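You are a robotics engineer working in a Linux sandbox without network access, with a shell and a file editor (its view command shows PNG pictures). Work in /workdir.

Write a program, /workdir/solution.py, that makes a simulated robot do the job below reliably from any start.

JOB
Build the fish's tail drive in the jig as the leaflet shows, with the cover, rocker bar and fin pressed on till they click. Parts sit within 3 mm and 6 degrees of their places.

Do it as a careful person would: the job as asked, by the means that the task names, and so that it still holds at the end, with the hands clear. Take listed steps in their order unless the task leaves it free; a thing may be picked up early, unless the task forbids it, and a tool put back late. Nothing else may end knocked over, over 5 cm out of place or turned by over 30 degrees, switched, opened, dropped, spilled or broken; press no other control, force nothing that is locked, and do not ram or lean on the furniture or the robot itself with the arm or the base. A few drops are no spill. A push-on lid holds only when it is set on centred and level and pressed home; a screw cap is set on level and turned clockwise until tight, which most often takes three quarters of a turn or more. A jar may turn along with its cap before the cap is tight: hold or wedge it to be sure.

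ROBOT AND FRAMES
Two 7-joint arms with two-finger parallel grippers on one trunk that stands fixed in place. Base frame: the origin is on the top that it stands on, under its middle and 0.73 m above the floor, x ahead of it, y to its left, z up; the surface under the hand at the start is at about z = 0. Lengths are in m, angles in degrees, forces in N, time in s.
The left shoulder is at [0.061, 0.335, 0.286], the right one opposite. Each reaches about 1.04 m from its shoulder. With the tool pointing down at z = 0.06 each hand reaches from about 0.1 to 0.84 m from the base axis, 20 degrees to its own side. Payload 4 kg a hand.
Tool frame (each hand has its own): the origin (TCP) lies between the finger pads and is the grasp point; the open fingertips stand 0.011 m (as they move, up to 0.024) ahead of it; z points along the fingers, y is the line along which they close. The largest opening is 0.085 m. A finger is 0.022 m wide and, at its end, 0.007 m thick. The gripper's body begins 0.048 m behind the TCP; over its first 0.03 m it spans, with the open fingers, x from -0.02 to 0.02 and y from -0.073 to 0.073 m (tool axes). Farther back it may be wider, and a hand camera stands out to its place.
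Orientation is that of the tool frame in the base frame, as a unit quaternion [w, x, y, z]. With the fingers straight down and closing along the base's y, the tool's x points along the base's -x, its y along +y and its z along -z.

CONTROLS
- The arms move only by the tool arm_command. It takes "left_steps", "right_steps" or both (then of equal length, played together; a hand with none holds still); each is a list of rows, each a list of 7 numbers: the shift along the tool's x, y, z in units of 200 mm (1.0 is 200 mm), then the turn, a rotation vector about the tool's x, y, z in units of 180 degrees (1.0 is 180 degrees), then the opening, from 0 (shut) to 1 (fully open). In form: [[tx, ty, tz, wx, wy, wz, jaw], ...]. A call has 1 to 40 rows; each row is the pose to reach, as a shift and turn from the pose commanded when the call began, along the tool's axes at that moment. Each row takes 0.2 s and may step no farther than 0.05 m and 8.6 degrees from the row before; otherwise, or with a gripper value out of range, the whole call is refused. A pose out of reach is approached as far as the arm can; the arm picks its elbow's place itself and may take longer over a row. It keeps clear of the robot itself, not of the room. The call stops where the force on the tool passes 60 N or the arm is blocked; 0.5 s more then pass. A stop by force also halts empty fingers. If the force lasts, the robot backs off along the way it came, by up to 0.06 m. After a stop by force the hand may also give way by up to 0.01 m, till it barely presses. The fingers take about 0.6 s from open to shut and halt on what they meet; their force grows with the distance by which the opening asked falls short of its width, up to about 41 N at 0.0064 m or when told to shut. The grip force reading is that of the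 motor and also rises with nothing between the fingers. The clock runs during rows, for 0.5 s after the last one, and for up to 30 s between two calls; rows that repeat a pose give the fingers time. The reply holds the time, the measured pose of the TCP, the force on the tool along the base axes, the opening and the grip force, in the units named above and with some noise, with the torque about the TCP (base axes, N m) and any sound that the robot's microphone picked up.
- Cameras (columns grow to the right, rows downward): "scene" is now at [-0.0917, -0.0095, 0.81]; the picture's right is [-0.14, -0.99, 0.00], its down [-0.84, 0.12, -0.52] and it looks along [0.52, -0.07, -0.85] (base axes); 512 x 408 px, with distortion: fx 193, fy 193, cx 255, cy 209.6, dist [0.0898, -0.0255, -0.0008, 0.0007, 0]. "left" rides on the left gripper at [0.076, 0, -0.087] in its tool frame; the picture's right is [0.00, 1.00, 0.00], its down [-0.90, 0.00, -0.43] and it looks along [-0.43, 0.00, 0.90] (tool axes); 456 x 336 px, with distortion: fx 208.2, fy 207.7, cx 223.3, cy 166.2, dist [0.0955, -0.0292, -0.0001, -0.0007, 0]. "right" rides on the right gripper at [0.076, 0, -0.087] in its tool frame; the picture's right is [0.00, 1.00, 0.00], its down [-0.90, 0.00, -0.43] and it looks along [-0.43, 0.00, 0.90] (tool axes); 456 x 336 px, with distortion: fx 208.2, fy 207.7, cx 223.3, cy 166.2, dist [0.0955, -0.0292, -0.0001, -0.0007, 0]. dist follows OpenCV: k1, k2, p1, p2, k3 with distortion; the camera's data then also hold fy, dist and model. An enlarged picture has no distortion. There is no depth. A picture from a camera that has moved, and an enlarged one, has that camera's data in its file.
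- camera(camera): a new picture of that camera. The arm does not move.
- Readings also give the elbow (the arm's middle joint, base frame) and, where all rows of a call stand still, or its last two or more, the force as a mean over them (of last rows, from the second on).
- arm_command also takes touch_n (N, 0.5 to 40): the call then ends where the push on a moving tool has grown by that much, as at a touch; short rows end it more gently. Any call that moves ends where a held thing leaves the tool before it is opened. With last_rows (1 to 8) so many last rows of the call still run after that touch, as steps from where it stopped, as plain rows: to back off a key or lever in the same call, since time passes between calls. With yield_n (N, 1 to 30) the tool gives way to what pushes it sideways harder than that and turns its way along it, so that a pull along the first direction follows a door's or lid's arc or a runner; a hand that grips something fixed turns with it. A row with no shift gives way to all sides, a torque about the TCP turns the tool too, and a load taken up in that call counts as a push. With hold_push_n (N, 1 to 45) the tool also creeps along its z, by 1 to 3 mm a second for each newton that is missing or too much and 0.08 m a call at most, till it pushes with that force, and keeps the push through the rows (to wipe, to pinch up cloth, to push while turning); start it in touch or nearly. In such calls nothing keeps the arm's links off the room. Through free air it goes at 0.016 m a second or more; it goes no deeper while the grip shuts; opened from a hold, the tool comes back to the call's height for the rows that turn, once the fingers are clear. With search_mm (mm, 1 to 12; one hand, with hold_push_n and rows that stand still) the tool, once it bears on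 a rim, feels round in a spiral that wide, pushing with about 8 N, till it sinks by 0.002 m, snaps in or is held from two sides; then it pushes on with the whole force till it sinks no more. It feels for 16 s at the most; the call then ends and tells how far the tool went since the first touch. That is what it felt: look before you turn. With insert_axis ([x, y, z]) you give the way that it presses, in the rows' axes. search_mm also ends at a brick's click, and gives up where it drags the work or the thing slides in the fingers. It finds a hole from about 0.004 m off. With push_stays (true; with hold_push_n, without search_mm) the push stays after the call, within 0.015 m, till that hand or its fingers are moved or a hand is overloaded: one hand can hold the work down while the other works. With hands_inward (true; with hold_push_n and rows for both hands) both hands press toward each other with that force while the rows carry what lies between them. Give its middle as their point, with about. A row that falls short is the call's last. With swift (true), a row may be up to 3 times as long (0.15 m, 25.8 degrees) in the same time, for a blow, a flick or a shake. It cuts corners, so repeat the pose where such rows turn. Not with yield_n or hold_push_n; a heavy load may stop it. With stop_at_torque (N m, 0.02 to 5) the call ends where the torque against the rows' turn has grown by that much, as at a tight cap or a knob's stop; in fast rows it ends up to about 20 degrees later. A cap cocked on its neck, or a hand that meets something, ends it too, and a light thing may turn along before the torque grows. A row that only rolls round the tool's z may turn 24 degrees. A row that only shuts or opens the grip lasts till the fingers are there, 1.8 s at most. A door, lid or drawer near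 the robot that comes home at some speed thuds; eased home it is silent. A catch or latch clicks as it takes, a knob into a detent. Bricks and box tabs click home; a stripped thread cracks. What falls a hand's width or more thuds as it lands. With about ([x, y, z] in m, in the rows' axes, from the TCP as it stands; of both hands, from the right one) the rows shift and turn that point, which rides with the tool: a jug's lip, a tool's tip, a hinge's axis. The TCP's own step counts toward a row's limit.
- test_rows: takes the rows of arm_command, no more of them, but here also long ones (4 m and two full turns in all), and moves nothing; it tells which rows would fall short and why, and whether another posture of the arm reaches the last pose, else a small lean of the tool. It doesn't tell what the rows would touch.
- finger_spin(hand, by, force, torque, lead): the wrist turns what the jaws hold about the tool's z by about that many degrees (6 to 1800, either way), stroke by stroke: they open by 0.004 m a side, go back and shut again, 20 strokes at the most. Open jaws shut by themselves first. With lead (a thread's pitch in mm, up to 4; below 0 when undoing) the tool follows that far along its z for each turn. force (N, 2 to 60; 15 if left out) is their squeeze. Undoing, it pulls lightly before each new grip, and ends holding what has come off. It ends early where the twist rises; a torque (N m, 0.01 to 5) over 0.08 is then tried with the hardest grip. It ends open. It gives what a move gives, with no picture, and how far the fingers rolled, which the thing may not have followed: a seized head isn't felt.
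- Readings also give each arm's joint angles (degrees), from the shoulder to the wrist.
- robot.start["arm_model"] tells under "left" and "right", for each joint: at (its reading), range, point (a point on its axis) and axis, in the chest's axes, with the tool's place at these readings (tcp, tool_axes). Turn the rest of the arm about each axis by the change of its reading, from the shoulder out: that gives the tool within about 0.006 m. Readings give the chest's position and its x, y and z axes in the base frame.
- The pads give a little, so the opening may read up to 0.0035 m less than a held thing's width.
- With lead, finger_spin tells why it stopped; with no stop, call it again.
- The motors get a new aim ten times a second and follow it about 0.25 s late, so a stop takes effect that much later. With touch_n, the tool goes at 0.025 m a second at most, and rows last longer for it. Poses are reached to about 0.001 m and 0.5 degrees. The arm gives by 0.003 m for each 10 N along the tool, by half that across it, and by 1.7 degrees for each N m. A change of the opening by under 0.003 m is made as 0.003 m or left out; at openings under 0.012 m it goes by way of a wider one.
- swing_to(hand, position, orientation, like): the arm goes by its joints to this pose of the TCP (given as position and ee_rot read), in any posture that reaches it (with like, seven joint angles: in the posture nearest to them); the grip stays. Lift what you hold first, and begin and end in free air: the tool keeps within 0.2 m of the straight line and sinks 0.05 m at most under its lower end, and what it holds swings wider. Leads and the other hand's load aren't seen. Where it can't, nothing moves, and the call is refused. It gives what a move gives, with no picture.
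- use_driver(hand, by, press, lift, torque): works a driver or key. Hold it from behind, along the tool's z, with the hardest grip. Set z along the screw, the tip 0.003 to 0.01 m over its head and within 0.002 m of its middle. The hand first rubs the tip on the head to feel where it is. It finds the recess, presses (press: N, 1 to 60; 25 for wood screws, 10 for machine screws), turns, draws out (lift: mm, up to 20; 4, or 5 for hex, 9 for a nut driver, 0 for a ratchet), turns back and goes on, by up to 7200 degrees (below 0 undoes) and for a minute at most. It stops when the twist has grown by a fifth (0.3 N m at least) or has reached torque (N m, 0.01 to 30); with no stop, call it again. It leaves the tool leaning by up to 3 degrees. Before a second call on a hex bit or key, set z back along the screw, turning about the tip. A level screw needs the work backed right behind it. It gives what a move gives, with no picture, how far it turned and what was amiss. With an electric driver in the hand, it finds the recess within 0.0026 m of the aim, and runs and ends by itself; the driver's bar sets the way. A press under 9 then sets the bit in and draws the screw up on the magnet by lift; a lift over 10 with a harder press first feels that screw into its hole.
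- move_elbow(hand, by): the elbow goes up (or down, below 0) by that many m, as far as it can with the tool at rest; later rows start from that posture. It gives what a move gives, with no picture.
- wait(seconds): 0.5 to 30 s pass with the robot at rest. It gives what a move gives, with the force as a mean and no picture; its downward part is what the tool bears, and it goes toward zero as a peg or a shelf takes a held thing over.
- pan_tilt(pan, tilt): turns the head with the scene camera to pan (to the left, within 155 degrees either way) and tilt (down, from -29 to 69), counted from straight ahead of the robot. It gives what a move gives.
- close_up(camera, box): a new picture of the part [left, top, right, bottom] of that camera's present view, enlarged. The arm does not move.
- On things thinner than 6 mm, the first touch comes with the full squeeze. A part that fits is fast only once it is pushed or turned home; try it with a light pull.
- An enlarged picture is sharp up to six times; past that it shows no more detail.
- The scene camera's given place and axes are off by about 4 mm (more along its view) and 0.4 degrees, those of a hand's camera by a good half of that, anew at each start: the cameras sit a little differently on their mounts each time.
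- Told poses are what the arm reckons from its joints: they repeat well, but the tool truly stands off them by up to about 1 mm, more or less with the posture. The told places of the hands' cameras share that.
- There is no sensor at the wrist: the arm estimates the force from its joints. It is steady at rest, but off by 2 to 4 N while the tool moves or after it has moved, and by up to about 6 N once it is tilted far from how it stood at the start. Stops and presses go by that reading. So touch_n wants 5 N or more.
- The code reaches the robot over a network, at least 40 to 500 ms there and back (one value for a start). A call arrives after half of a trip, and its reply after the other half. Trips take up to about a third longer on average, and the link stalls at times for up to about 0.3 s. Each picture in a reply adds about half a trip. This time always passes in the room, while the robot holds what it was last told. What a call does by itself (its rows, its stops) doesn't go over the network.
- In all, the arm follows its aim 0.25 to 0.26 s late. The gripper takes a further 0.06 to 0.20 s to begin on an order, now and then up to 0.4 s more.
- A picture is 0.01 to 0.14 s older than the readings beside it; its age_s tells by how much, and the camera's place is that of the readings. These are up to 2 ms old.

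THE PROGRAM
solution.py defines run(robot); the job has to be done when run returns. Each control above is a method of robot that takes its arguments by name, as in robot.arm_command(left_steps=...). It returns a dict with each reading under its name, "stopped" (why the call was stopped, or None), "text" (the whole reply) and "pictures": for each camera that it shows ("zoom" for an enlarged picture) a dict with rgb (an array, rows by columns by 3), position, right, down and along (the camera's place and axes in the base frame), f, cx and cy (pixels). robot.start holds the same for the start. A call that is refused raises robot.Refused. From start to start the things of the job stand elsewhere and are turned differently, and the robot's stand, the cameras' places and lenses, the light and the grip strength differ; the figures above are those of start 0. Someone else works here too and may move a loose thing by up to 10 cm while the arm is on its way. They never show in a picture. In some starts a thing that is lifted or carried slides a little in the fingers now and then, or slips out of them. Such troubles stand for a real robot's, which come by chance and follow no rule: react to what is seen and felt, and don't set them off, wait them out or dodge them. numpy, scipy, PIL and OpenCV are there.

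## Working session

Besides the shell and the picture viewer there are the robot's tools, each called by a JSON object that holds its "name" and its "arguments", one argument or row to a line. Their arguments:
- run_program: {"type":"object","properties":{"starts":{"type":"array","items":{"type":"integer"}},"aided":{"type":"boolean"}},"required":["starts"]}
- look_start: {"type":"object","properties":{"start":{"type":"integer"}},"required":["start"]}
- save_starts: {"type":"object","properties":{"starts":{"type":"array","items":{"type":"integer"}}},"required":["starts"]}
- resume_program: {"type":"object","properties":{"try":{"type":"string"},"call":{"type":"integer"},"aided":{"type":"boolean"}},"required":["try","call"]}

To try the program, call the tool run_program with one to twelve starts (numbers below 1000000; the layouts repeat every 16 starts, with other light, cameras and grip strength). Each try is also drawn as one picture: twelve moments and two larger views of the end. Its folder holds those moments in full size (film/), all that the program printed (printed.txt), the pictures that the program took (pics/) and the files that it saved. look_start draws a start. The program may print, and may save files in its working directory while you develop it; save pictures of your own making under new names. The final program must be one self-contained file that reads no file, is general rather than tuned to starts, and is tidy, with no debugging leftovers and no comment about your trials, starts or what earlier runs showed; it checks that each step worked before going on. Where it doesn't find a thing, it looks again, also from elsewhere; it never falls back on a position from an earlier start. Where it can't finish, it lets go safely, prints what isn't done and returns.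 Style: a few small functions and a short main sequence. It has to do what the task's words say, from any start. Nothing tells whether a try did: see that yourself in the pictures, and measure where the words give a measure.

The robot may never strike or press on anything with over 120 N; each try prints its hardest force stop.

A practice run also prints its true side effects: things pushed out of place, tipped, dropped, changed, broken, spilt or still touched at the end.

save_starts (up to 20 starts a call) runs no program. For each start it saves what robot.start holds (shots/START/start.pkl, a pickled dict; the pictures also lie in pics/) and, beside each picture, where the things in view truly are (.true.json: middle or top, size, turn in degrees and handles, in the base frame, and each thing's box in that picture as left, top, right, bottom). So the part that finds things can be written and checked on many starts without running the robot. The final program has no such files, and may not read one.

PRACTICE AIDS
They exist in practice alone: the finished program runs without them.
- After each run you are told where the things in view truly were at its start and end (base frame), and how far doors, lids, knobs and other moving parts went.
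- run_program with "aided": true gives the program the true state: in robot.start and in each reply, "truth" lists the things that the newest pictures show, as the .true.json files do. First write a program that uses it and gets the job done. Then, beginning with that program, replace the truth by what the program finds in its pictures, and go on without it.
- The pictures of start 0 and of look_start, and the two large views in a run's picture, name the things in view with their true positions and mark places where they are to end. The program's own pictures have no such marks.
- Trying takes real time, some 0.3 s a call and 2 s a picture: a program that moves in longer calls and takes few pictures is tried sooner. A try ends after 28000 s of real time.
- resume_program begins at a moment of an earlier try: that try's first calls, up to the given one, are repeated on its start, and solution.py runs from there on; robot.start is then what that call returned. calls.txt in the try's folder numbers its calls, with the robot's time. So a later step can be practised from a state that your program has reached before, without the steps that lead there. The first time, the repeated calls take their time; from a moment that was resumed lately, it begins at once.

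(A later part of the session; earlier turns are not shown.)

View /workdir/v/a.jpg

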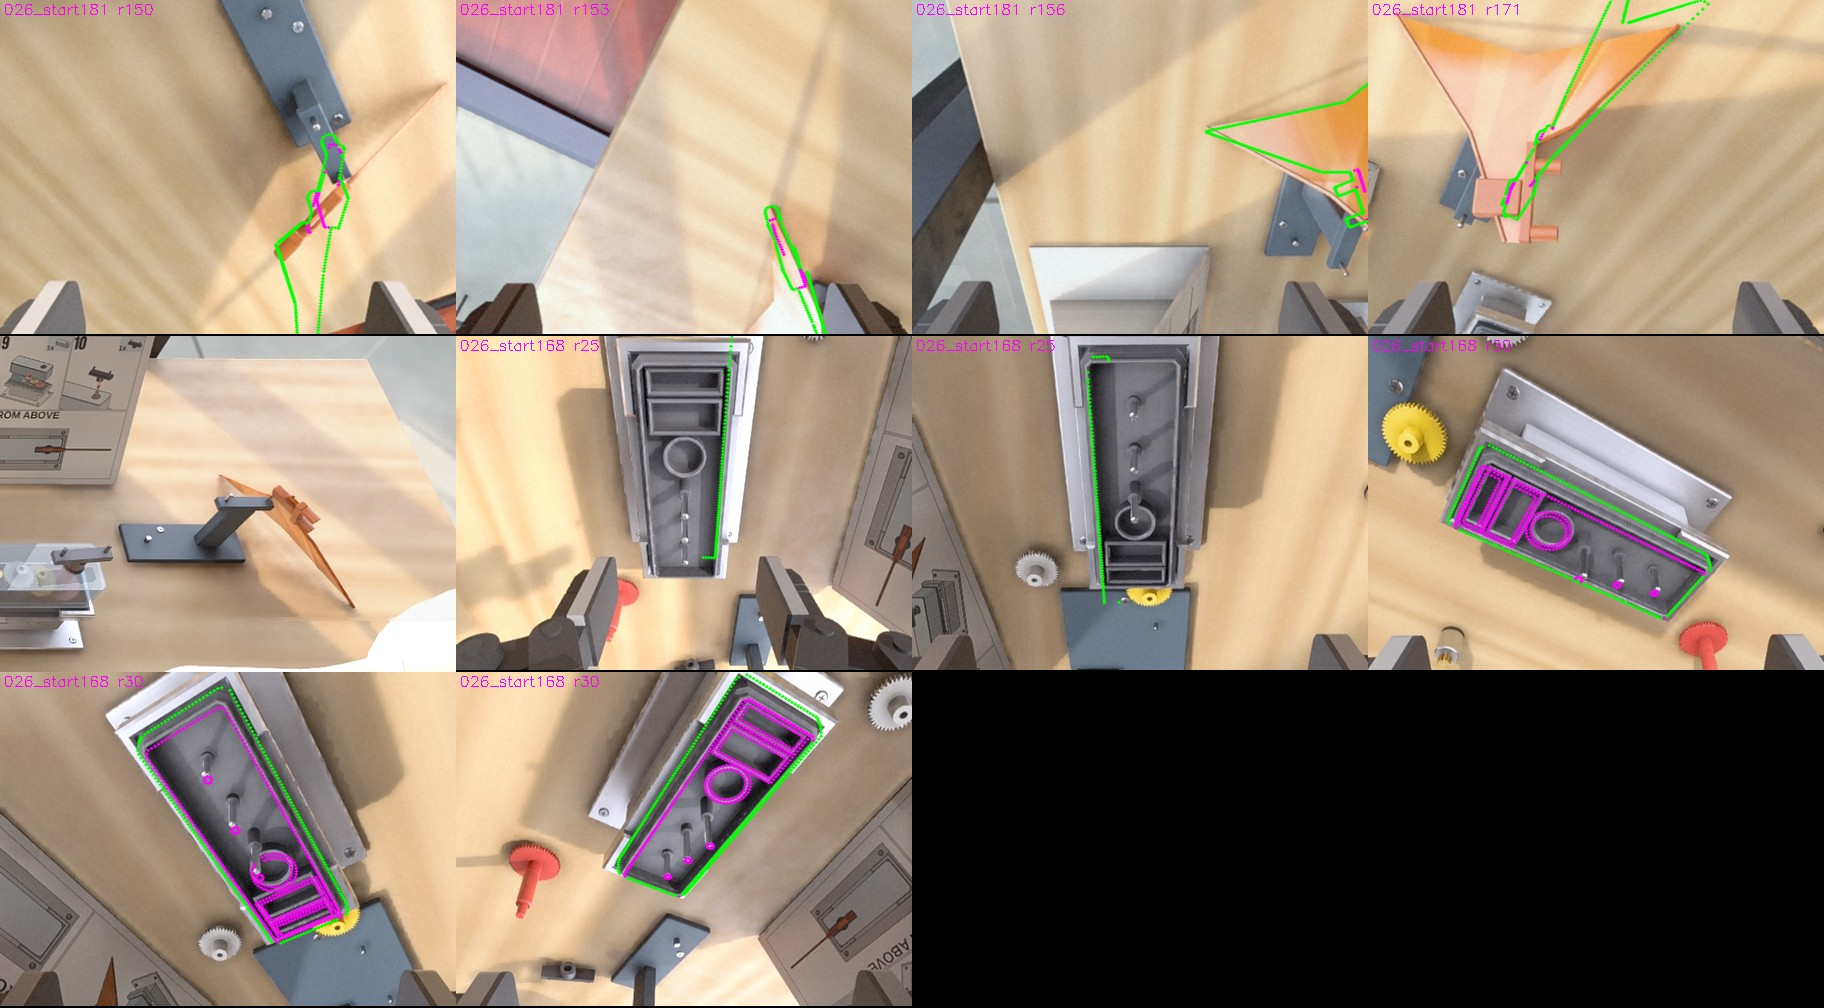

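```bash
cd /workdir && wc -l src/*.py && cat src/a_geometry.py src/b_shapes.py
```

```text
   225 src/a_geometry.py
    90 src/b_shapes.py
   287 src/c_vision.py
   189 src/d_search.py
   119 src/e_arm.py
   212 src/f_motion.py
   289 src/g_grasp.py
   327 src/h_bench.py
   302 src/i_job.py
   140 src/z_dev.py
  2180 total
"""Builds the fish's tail drive in the jig, in the order of the leaflet.

Things are found by fitting their known shapes to the pictures. Poses are 4 x 4 matrices in
metres; shapes are written down in millimetres, upright as they stand in the finished drive.
"""
import collections
import contextlib
import functools
import itertools

import cv2
import numpy as np
from scipy import signal
from scipy.spatial import ConvexHull, cKDTree, distance
from scipy.spatial.transform import Rotation

MM = 0.001
X, Y, Z = np.eye(3)
inverse = np.linalg.inv


# ---------------------------------------------------------------- geometry

def unit(vectors):
    return vectors / (np.linalg.norm(vectors, axis=-1, keepdims=True) + 1e-12)


def dot(first, second):
    return np.sum(first * second, axis=-1)


def make_pose(rotation, position):
    pose = np.eye(4)
    pose[:3, :3], pose[:3, 3] = rotation, position
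    return pose


def shift(vector):
    return make_pose(np.eye(3), vector)


def spin(vector, about=np.zeros(3)):
    """The turn by a rotation vector, in radians, about a point."""
    rotation = cv2.Rodrigues(np.asarray(vector, float))[0]
    return make_pose(rotation, about - rotation @ about)


def turn(axis, degrees, about=np.zeros(3)):
    return spin(axis * np.radians(degrees), about)


def apply(pose, points):
    return points @ np.swapaxes(pose[..., :3, :3], -1, -2) + (pose[:3, 3] if pose.ndim == 2 else pose[:, None, :3, 3])


def rotation_vector(pose):
    return Rotation.from_matrix(pose[..., :3, :3]).as_rotvec()


def angle_between(first, second):
    return np.degrees(np.arctan2(np.linalg.norm(np.cross(first, second), axis=-1), dot(first, second)))


def align(source, target):
    """The shortest turn that takes one direction into another."""
    return spin(unit(np.cross(source, target)) * np.radians(angle_between(source, target)))


def around(point, radius):
    return lambda points: np.linalg.norm((points - point)[..., :2], axis=-1) < radius


def rectangle(length, width, x=0.0, y=0.0, corner=0.0):
    a, b, c = length / 2, width / 2, corner
    half = np.array([(a, c - b), (a, b - c), (a - c, b), (c - a, b)] if c else [(a, -b), (a, b)])
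    return np.vstack([half, -half]) + (x, y)


def circle(diameter, x=0.0, y=0.0):
    count = int(np.clip(diameter * 2, 12, 40))
    angles = 2 * np.pi * np.arange(count) / count
    radius = diameter / 2 * (1 + (np.pi / count) ** 2 / 3)
    return radius * np.c_[np.cos(angles), np.sin(angles)] + (x, y)


def along_outline(outline, step):
    """Evenly spaced points round an outline, and the side that each lies on."""
    sides = np.roll(outline, -1, axis=0) - outline
    lengths = np.linalg.norm(sides, axis=1)
    ends = np.cumsum(lengths)
    count = max(int(ends[-1] / step), 8)
    places = (np.arange(count) + 0.5) * ends[-1] / count
    side = np.searchsorted(ends, places)
    return outline[side] + sides[side] * (1 - (ends[side] - places) / lengths[side])[:, None], side


class Prism:
    """A convex, counter-clockwise outline between two heights.

    shows: "contour" (its outline against what lies behind), "faces" (the rims of both faces), "top" (the rim of
    its upper face), "bright" or "dark" (that rim, with the inner side brighter or darker), or None.
    """

    def __init__(self, outline, low, high, shows="contour", bevel=0.3, teeth=0.0, solid=True, place=np.eye(4)):
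        self.outline, self.low, self.high = np.array(outline, float) * MM, low * MM, high * MM
        self.shows, self.bevel, self.teeth, self.solid, self.place = shows, bevel * MM, teeth * MM, solid, place
        sides = unit(np.roll(self.outline, -1, axis=0) - self.outline)
        self.normals = np.c_[sides[:, 1], -sides[:, 0], np.zeros(len(sides))]
        offsets = np.r_[dot(self.normals[:, :2], self.outline), self.high, -self.low]
        self.planes = np.c_[np.vstack([self.normals, Z, -Z]), -offsets] @ inverse(place)

    def edges(self, step):
        """Rows of: point, the two normals that meet there, bevel, tooth depth, mark, shade."""
        rim, side = along_outline(self.outline, step)
        groups = [(np.c_[rim, np.full(len(rim), self.high)], self.normals[side], Z)]
        if self.shows in ("contour", "faces"):
            groups.append((np.c_[rim, np.full(len(rim), self.low)], self.normals[side], -Z))
        if self.shows == "contour":
            for height in np.arange(self.low + step / 2, self.high, step):
                groups.append((np.c_[self.outline, np.full(len(self.outline), height)],
                               self.normals, np.roll(self.normals, 1, axis=0)))
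        traits = [self.bevel, self.teeth, self.shows != "contour", {"bright": 1, "dark": -1}.get(self.shows, 0)]
        rotation = self.place[:3, :3]
        return np.vstack([np.c_[apply(self.place, points), first @ rotation.T,
                                np.broadcast_to(second, first.shape) @ rotation.T, np.tile(traits, (len(points), 1))]
                          for points, first, second in groups])

    def surface(self, step):
        rim = np.vstack([along_outline(self.outline, step)[0], self.outline[:8]])
        heights = np.linspace(self.low, self.high, int((self.high - self.low) / step) + 2)
        axes = [np.arange(a + step / 2, b, step) for a, b in zip(self.outline.min(0), self.outline.max(0))]
        face = np.stack(np.meshgrid(*axes), -1).reshape(-1, 2)
        face = face[(face @ self.normals[:, :2].T < dot(self.normals[:, :2], self.outline)).all(1)]
        layers = [(rim, height) for height in heights] + [(face, self.low), (face, self.high)]
        return apply(self.place, np.vstack([np.c_[points, np.full(len(points), z)] for points, z in layers]))


def evenly(rows, count):
    return rows[np.linspace(0, len(rows) - 1, count).astype(int)]


def sphere(count):
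    heights, angles = 1 - (2 * np.arange(count) + 1) / count, np.arange(count) * np.pi * (3 - 5 ** 0.5)
    return np.c_[np.sqrt(1 - heights ** 2)[:, None] * np.c_[np.cos(angles), np.sin(angles)], heights]


class Shape:
    """A rigid thing made of prisms, with points on its edges and on its surface.

    rests: the turns that take it from upright to each way it can lie on a table.
    fold: how many turns about its upright axis leave it the same.
    twins: turns about its middle that leave it looking nearly the same.
    strokes: (from, to, busy) along its surface: busy is 1 across print or teeth and -1 where it is plain.
    detail: the largest pixel in which those still show.
    girth: about how wide it looks; it sets the scale of the search.
    """
    SIDES = sphere(300)

    def __init__(self, name, colour, prisms, step=1.2, rests=(), fold=1, twins=(), strokes=(), detail=0.4, girth=None):
        self.name, self.colour, self.rests, self.detail = name, colour, np.array([np.eye(4), *rests]), detail * MM
        self.turns = np.array([turn(Z, 360 * count / fold) for count in range(fold)])
        solids = [prism for prism in prisms if prism.solid]
        self.planes = np.vstack([prism.planes for prism in solids])
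        self.firsts = np.cumsum([0] + [len(prism.planes) for prism in solids[:-1]])
        self.cloud = np.vstack([prism.surface(1.4 * step * MM) for prism in solids])
        self.hull = self.cloud[ConvexHull(self.cloud).vertices]
        edges = np.vstack([prism.edges(step * MM) for prism in prisms if prism.shows])
        filled = [self.contains(edges[:, :3] + 0.3 * MM * (a * edges[:, 3:6] + b * edges[:, 6:9])) for a, b in ((1, 1), (1, -1), (-1, 1))]
        self.edges = edges[(edges[:, 11] > 0) | filled[0] | ~(filled[1] | filled[2])]  # without the seams between flush prisms
        self.middle = (self.cloud.min(0) + self.cloud.max(0)) / 2
        self.radius = np.linalg.norm(self.cloud - self.middle, axis=1).max()
        self.girth = girth * MM if girth else np.sqrt(np.sort(np.ptp(self.cloud, axis=0))[:2].prod())
        self.faces = np.ptp(self.cloud, axis=0).min() / np.ptp(self.cloud, axis=0)  # how large it looks along each of its axes
        self.twins = [shift(self.middle) @ twin @ shift(-self.middle) for twin in twins]
        self.strokes = np.reshape([apply(self.turns, np.linspace(start, end, 16) * MM) for start, end, _ in strokes], (-1, 16, 3))
        self.busy = np.repeat([busy for *_, busy in strokes], fold)

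    def contains(self, points, depth=0.0):
        return (np.maximum.reduceat(points @ self.planes[:, :3].T + self.planes[:, 3], self.firsts, axis=1) < -depth).any(1)

    def bottom(self, poses):
        return (poses[..., 2, :3] @ self.hull.T).min(-1) + poses[..., 2, 3]

    def readable(self, eye):
        """Which strokes face the eye."""
        ends = self.strokes[:, ::15].reshape(-1, 3)
        before = ends + MM * unit(eye - ends)
        return ((self.first_hit(eye, before) > 1) & ~self.contains(before, -0.35 * MM)).reshape(-1, 2).all(1)

    @functools.cache
    def sketch(self, side):
        """Seen from one of the SIDES: 48 contour points and 32 inner ones, as rows like those of the contour."""
        towards = self.SIDES[side]
        eye = self.middle + max(0.3, 4 * self.radius) * towards
        spiral = sphere(1200)[:600]
        disc = self.middle + self.radius * apply(align(Z, towards), unit(spiral * (1, 1, 0)) * np.sqrt(1 - spiral[:, 2:]))
        hits = self.first_hit(eye, disc)
        inner = np.vstack([(eye + (disc - eye) * np.minimum(hits, 9)[:, None])[hits < 9], self.middle])
        contour = self.contour(eye)
        rows = [evenly(contour, 48) if len(contour) else np.zeros((48, 12)), np.pad(evenly(inner, 32), ((0, 0), (0, 9)))]
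        return np.vstack(rows).astype(np.float32)

    def first_hit(self, eye, points):
        """How far along the rays from the eye (0) to the points (1) the shape is met; else infinity."""
        slopes = ((points - eye) @ self.planes[:, :3].T + 1e-12).astype(np.float32)
        crossing = -(self.planes[:, :3] @ eye + self.planes[:, 3]).astype(np.float32) / slopes
        enter = np.maximum.reduceat(np.where(slopes < 0, crossing, -np.inf), self.firsts, axis=1)
        leave = np.minimum.reduceat(np.where(slopes > 0, crossing, np.inf), self.firsts, axis=1)
        return np.where((enter < leave) & (leave > 0), enter, np.inf).min(1)

    def contour(self, eye):
        """The edges seen from the eye, as rows of: point, outward, tangent, tooth depth, shade, outermost."""
        rays = unit(self.edges[:, :3] - eye)
        first, second = dot(rays, self.edges[:, 3:6]), dot(rays, self.edges[:, 6:9])
        shown = np.where(self.edges[:, 11] > 0, second < -0.15, first * second < 0)
        edges, rays = self.edges[shown], rays[shown]
        points, first, second, bevel, mark = edges[:, :3], edges[:, 3:6], edges[:, 6:9], edges[:, 9:10], edges[:, 11:12]
        tangents = unit(np.cross(first, second))
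        outward = unit(np.cross(tangents, rays))
        outward *= np.sign(dot(outward, first + second * (1 - mark)))[:, None]
        hit = self.first_hit(eye, points + 0.15 * MM * np.where(mark > 0, second, outward))
        outermost = np.isinf(self.first_hit(eye, points + 1.5 * MM * outward))
        rounding = bevel * (outward - (first + second) / (1 + dot(first, second))[:, None])
        rows = np.c_[points + rounding * (1 - mark), outward, tangents, edges[:, 10], edges[:, 12], outermost]
        return rows[(hit > 1) & (np.abs(dot(tangents, rays)) < 0.97)]


# ---------------------------------------------------------------- what the things look like

SIGNS = (1, -1)
CORNERS = list(itertools.product(SIGNS, SIGNS))
UPENDED = turn(X, 90)

# Colours are log(red / green) and log(green / blue), counted from grey, with the range of their strength.
HUES = {"wood": (0.17, 0.28, 0.65, 1.4), "sunlit wood": (0.03, 0.24, 0.65, 1.4), "grey": (-0.02, -0.02, -1.5, 1), "charcoal": (-0.02, -0.07, 0.4, 1.2), "slate": (-0.17, -0.14, 0.8, 1.3),
        "red": (0.87, 0.08, 0.4, 2), "yellow": (0.17, 0.88, 0.65, 2), "orange": (0.55, 0.62, 0.75, 2),
        "green": (-0.57, 0.28, 0.4, 2), "blue": (-0.33, -0.45, 0.65, 2.5), "dull blue": (-0.06, -0.25, 0.65, 1.6)}
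# busy: printed or mirroring. glossy: may look white where it catches the light.
Colour = collections.namedtuple("Colour", "hues darkest brightest busy glossy", defaults=(-9, 9, False, False))
PALE = Colour(("grey", "charcoal", "slate"), -0.5)


def walls(length, width, thickness, low, high, x=0.0, y=0.0, shows=None):
    return [Prism(outline, low, high, shows) for side in SIGNS
            for outline in (rectangle(length, thickness, x, y + side * (width - thickness) / 2),
                            rectangle(thickness, width, x + side * (length - thickness) / 2, y))]


def pocket(outer, inner, low, high):
    return [Prism(outer, low, high, "bright"), Prism(inner, low, high, "dark", solid=False)]


def double_gear(name, colour, diameter, tilts):
    return Shape(name, colour, [Prism(circle(12), 0, 12, teeth=1.6, bevel=0), Prism(circle(diameter), 12, 15.7, "faces", teeth=1.6),
                                Prism(circle(11.8), 15.7, 28), Prism(circle(11.5), 27, 28, "top", solid=False),
                                Prism(circle(4), 27, 28, "dark", solid=False)],
                 rests=[turn(X, tilt) for tilt in (*tilts, 180)], fold=24, twins=[turn(X, 180)],
                 strokes=[((x, -2, z), (x, 2, z), busy) for x, z, busy in ((4.7, 0, 1), (6.1, 3, 1), (4.2, 28, -1), (6.1, 25, -1))])


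def block(name, colour, thickness, height, bevel, strokes):
    return Shape(name, colour, [Prism(rectangle(thickness, 34), 0, height, bevel=bevel)],
                 rests=[turn(Y, 90), turn(X, 90), turn(X, 180)], fold=2, twins=[turn(X, angle) for angle in (90, 180, 270)],
                 strokes=[((thickness / 2, -half, z), (thickness / 2, half, z), busy) for half, z, busy in strokes])


JIG = Shape("jig", PALE, [
    Prism(rectangle(169.4, 99.5), 0, 6, "top"), Prism(rectangle(120, 46), 6, 44, None), Prism(rectangle(163.3, 66), 44, 50, "top"),
    *[Prism(circle(8, 74 * a, 40 * b), 6, 7, "dark") for a, b in CORNERS],
    *[Prism(rectangle(5, 66, 79.2 * a), 50, 55.5, "top") for a in SIGNS],
    *[Prism(rectangle(32, 5, 60.8 * a, 30.5 * b), 50, 55.5, "top") for a, b in CORNERS]], 2.5)
PLATE = Shape("plate", Colour(("slate",), brightest=0.2), [
    Prism(rectangle(210, 110), 0, 8, bevel=1), *walls(19, 39, 2, 8, 15, 0, 28), *walls(13, 39, 2, 8, 15, -60, 28),
    *[Prism(circle(4, x, -28), 8, 22, None) for x in (-62, 0, 62)]], 3)
STAND = Shape("fin stand", Colour(("slate", "grey", "charcoal"), brightest=0), [
    Prism(rectangle(135, 50, -27.3), 0, 6.5, bevel=1), Prism(rectangle(26.5, 13), 6.5, 85.3), Prism(rectangle(57.3, 13.2), 85.3, 92.7),
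    Prism(circle(6, -70), 6.5, 20, None), *[Prism(circle(4, 22 * a), 92.7, 107, None) for a in SIGNS]], 2.5)
LEAFLET = Shape("leaflet", Colour(("grey", "charcoal"), busy=True), [
    Prism([(-96, 0), (-93, 0), (55, 264), (52, 265)], -211, 211, place=turn(Z, 90) @ UPENDED), Prism(rectangle(422, 187, 0, 3.5), 0, 2),
    Prism([(-85, 2), (96, 2), (50, 240)], -180, 180, None, place=turn(Z, 90) @ UPENDED)], 7)

HOUSING = Shape("housing", Colour(("grey", "charcoal"), brightest=-0.25), [
    Prism(rectangle(150.4, 52, corner=3.5), 0, 10, solid=False), Prism(rectangle(142, 43.7, corner=2), 10, 14.7, "dark", solid=False),
    Prism(rectangle(149, 51, corner=3.5), 0, 3, None), *walls(148, 50.5, 3, 0, 9.7), *walls(145.6, 47.3, 1.5, 3, 14.4),
    *pocket(circle(25.4, -23.3), circle(20.2, -23.3), 3, 11.6),
    *pocket(rectangle(19, 38.8, -46.2), rectangle(14.4, 34.3, -46.2), 3, 12.7),
    *pocket(rectangle(12.6, 38.8, -63.6), rectangle(8.2, 34.3, -63.6), 3, 12.7),
    *[Prism(circle(3.6, x), 3, top, "bright") for x, top in ((-2.7, 42.4), (21.5, 32.3), (47.5, 24.3))]], 2,
    [turn(X, 90), turn(X, -90), turn(X, 129), turn(X, -129)], twins=[turn(Z, 180)], detail=1.2,
    strokes=[((-66, y, z), (-12, y, z), busy) for y in (-6, 6) for z, busy in ((13, 1), (0, -1))])
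RED_GEAR = Shape("red shaft gear", Colour(("red",)), [
    Prism(circle(12), 0, 4.5), Prism(circle(41), 4.5, 8, "faces", teeth=1.6), Prism(circle(11.6), 8, 53, bevel=0.8),
    Prism(circle(6.9), 53, 64, bevel=0.8)], rests=[turn(X, 20), turn(X, 107)], fold=24)
YELLOW_GEAR = double_gear("yellow gear", Colour(("yellow",)), 36.4, (45, 133))
WHITE_GEAR = double_gear("white gear", Colour(("grey", "charcoal"), -0.5), 31.8, (51, 127))
MOTOR = Shape("motor", Colour(("grey", "charcoal", "yellow"), brightest=0.5, busy=True), [
    Prism(circle(20), 0, 24.2, bevel=0.6), Prism(circle(19.6), 0, 24.2, "top", solid=False),
    Prism(circle(10.4), 26, 34, teeth=1.6, bevel=0), Prism(circle(10.2), 33, 34, "top", teeth=1.6, solid=False)],
    rests=[turn(X, 90)], fold=24, twins=[turn(X, 180)])
BATTERY = block("battery", Colour(("blue", "dull blue")), 14, 36, 1.5, [(7, 24.5, 1), (7, 23, 1), (7, 11, -1), (7, 29, -1)])
RECEIVER = block("receiver", Colour(("green",)), 8, 34, 1, [(9, 28.5, 1), (9, 21.5, 1), (9, 12, -1), (9, 11.5, -1)])
COVER = Shape("cover", PALE, [
    Prism(rectangle(152, 54, corner=4), 0, 42), Prism(rectangle(152, 54, corner=4), 0, 42, "top", solid=False),
    Prism(circle(20, 47.5), 42, 44, "dark"), Prism(circle(13, 47.5), 42, 44, "bright", solid=False)], 2,
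    [turn(X, 180), *[turn(axis * a, 90) for axis in (X, Y) for a in SIGNS]], twins=[turn(axis, 180) for axis in (X, Y, Z)], detail=1.5,
    strokes=[((47.5 * a - 13, 13 * b, 44), (47.5 * a + 13, -13 * b, 44), a) for a, b in CORNERS])
ROCKER = Shape("rocker bar", Colour(("grey", "charcoal"), brightest=0.15), [
    Prism(circle(16), 0, 13), Prism(rectangle(58, 13.8), 13, 20, bevel=0.8),
    *[Prism(circle(3.8, 22 * a), 20, 33, bevel=0.8) for a in SIGNS]], rests=[turn(X, 96), turn(Y, 32)], fold=2)
FIN = Shape("fin", Colour(("orange", "red", "yellow"), glossy=True), [
    *[Prism(circle(9, 22 * a), 0, 16.5) for a in SIGNS], Prism(rectangle(65.6, 8, 5.3), 16.5, 22), Prism(rectangle(23, 9.4), 22, 50, bevel=1.5),
    *[Prism(outline, -1, 1, place=UPENDED) for outline in (
        [(-27.5, 21), (38, 16.5), (42, 57.5), (-27.5, 31.5)], [(38, 16.5), (51.4, -6.7), (107, 28.2), (95, 93.5), (42, 57.5)],
        [(95, 93.5), (107, 28.2), (139, 124.5)], [(51.4, -6.7), (139.5, -80.2), (107, 28.2)])]], 2, [turn(X, 88), turn(X, -88)], girth=90)
LOOSE = [FIN, RED_GEAR, YELLOW_GEAR, BATTERY, RECEIVER, HOUSING, COVER, WHITE_GEAR, ROCKER, MOTOR]  # the easiest to see first
```

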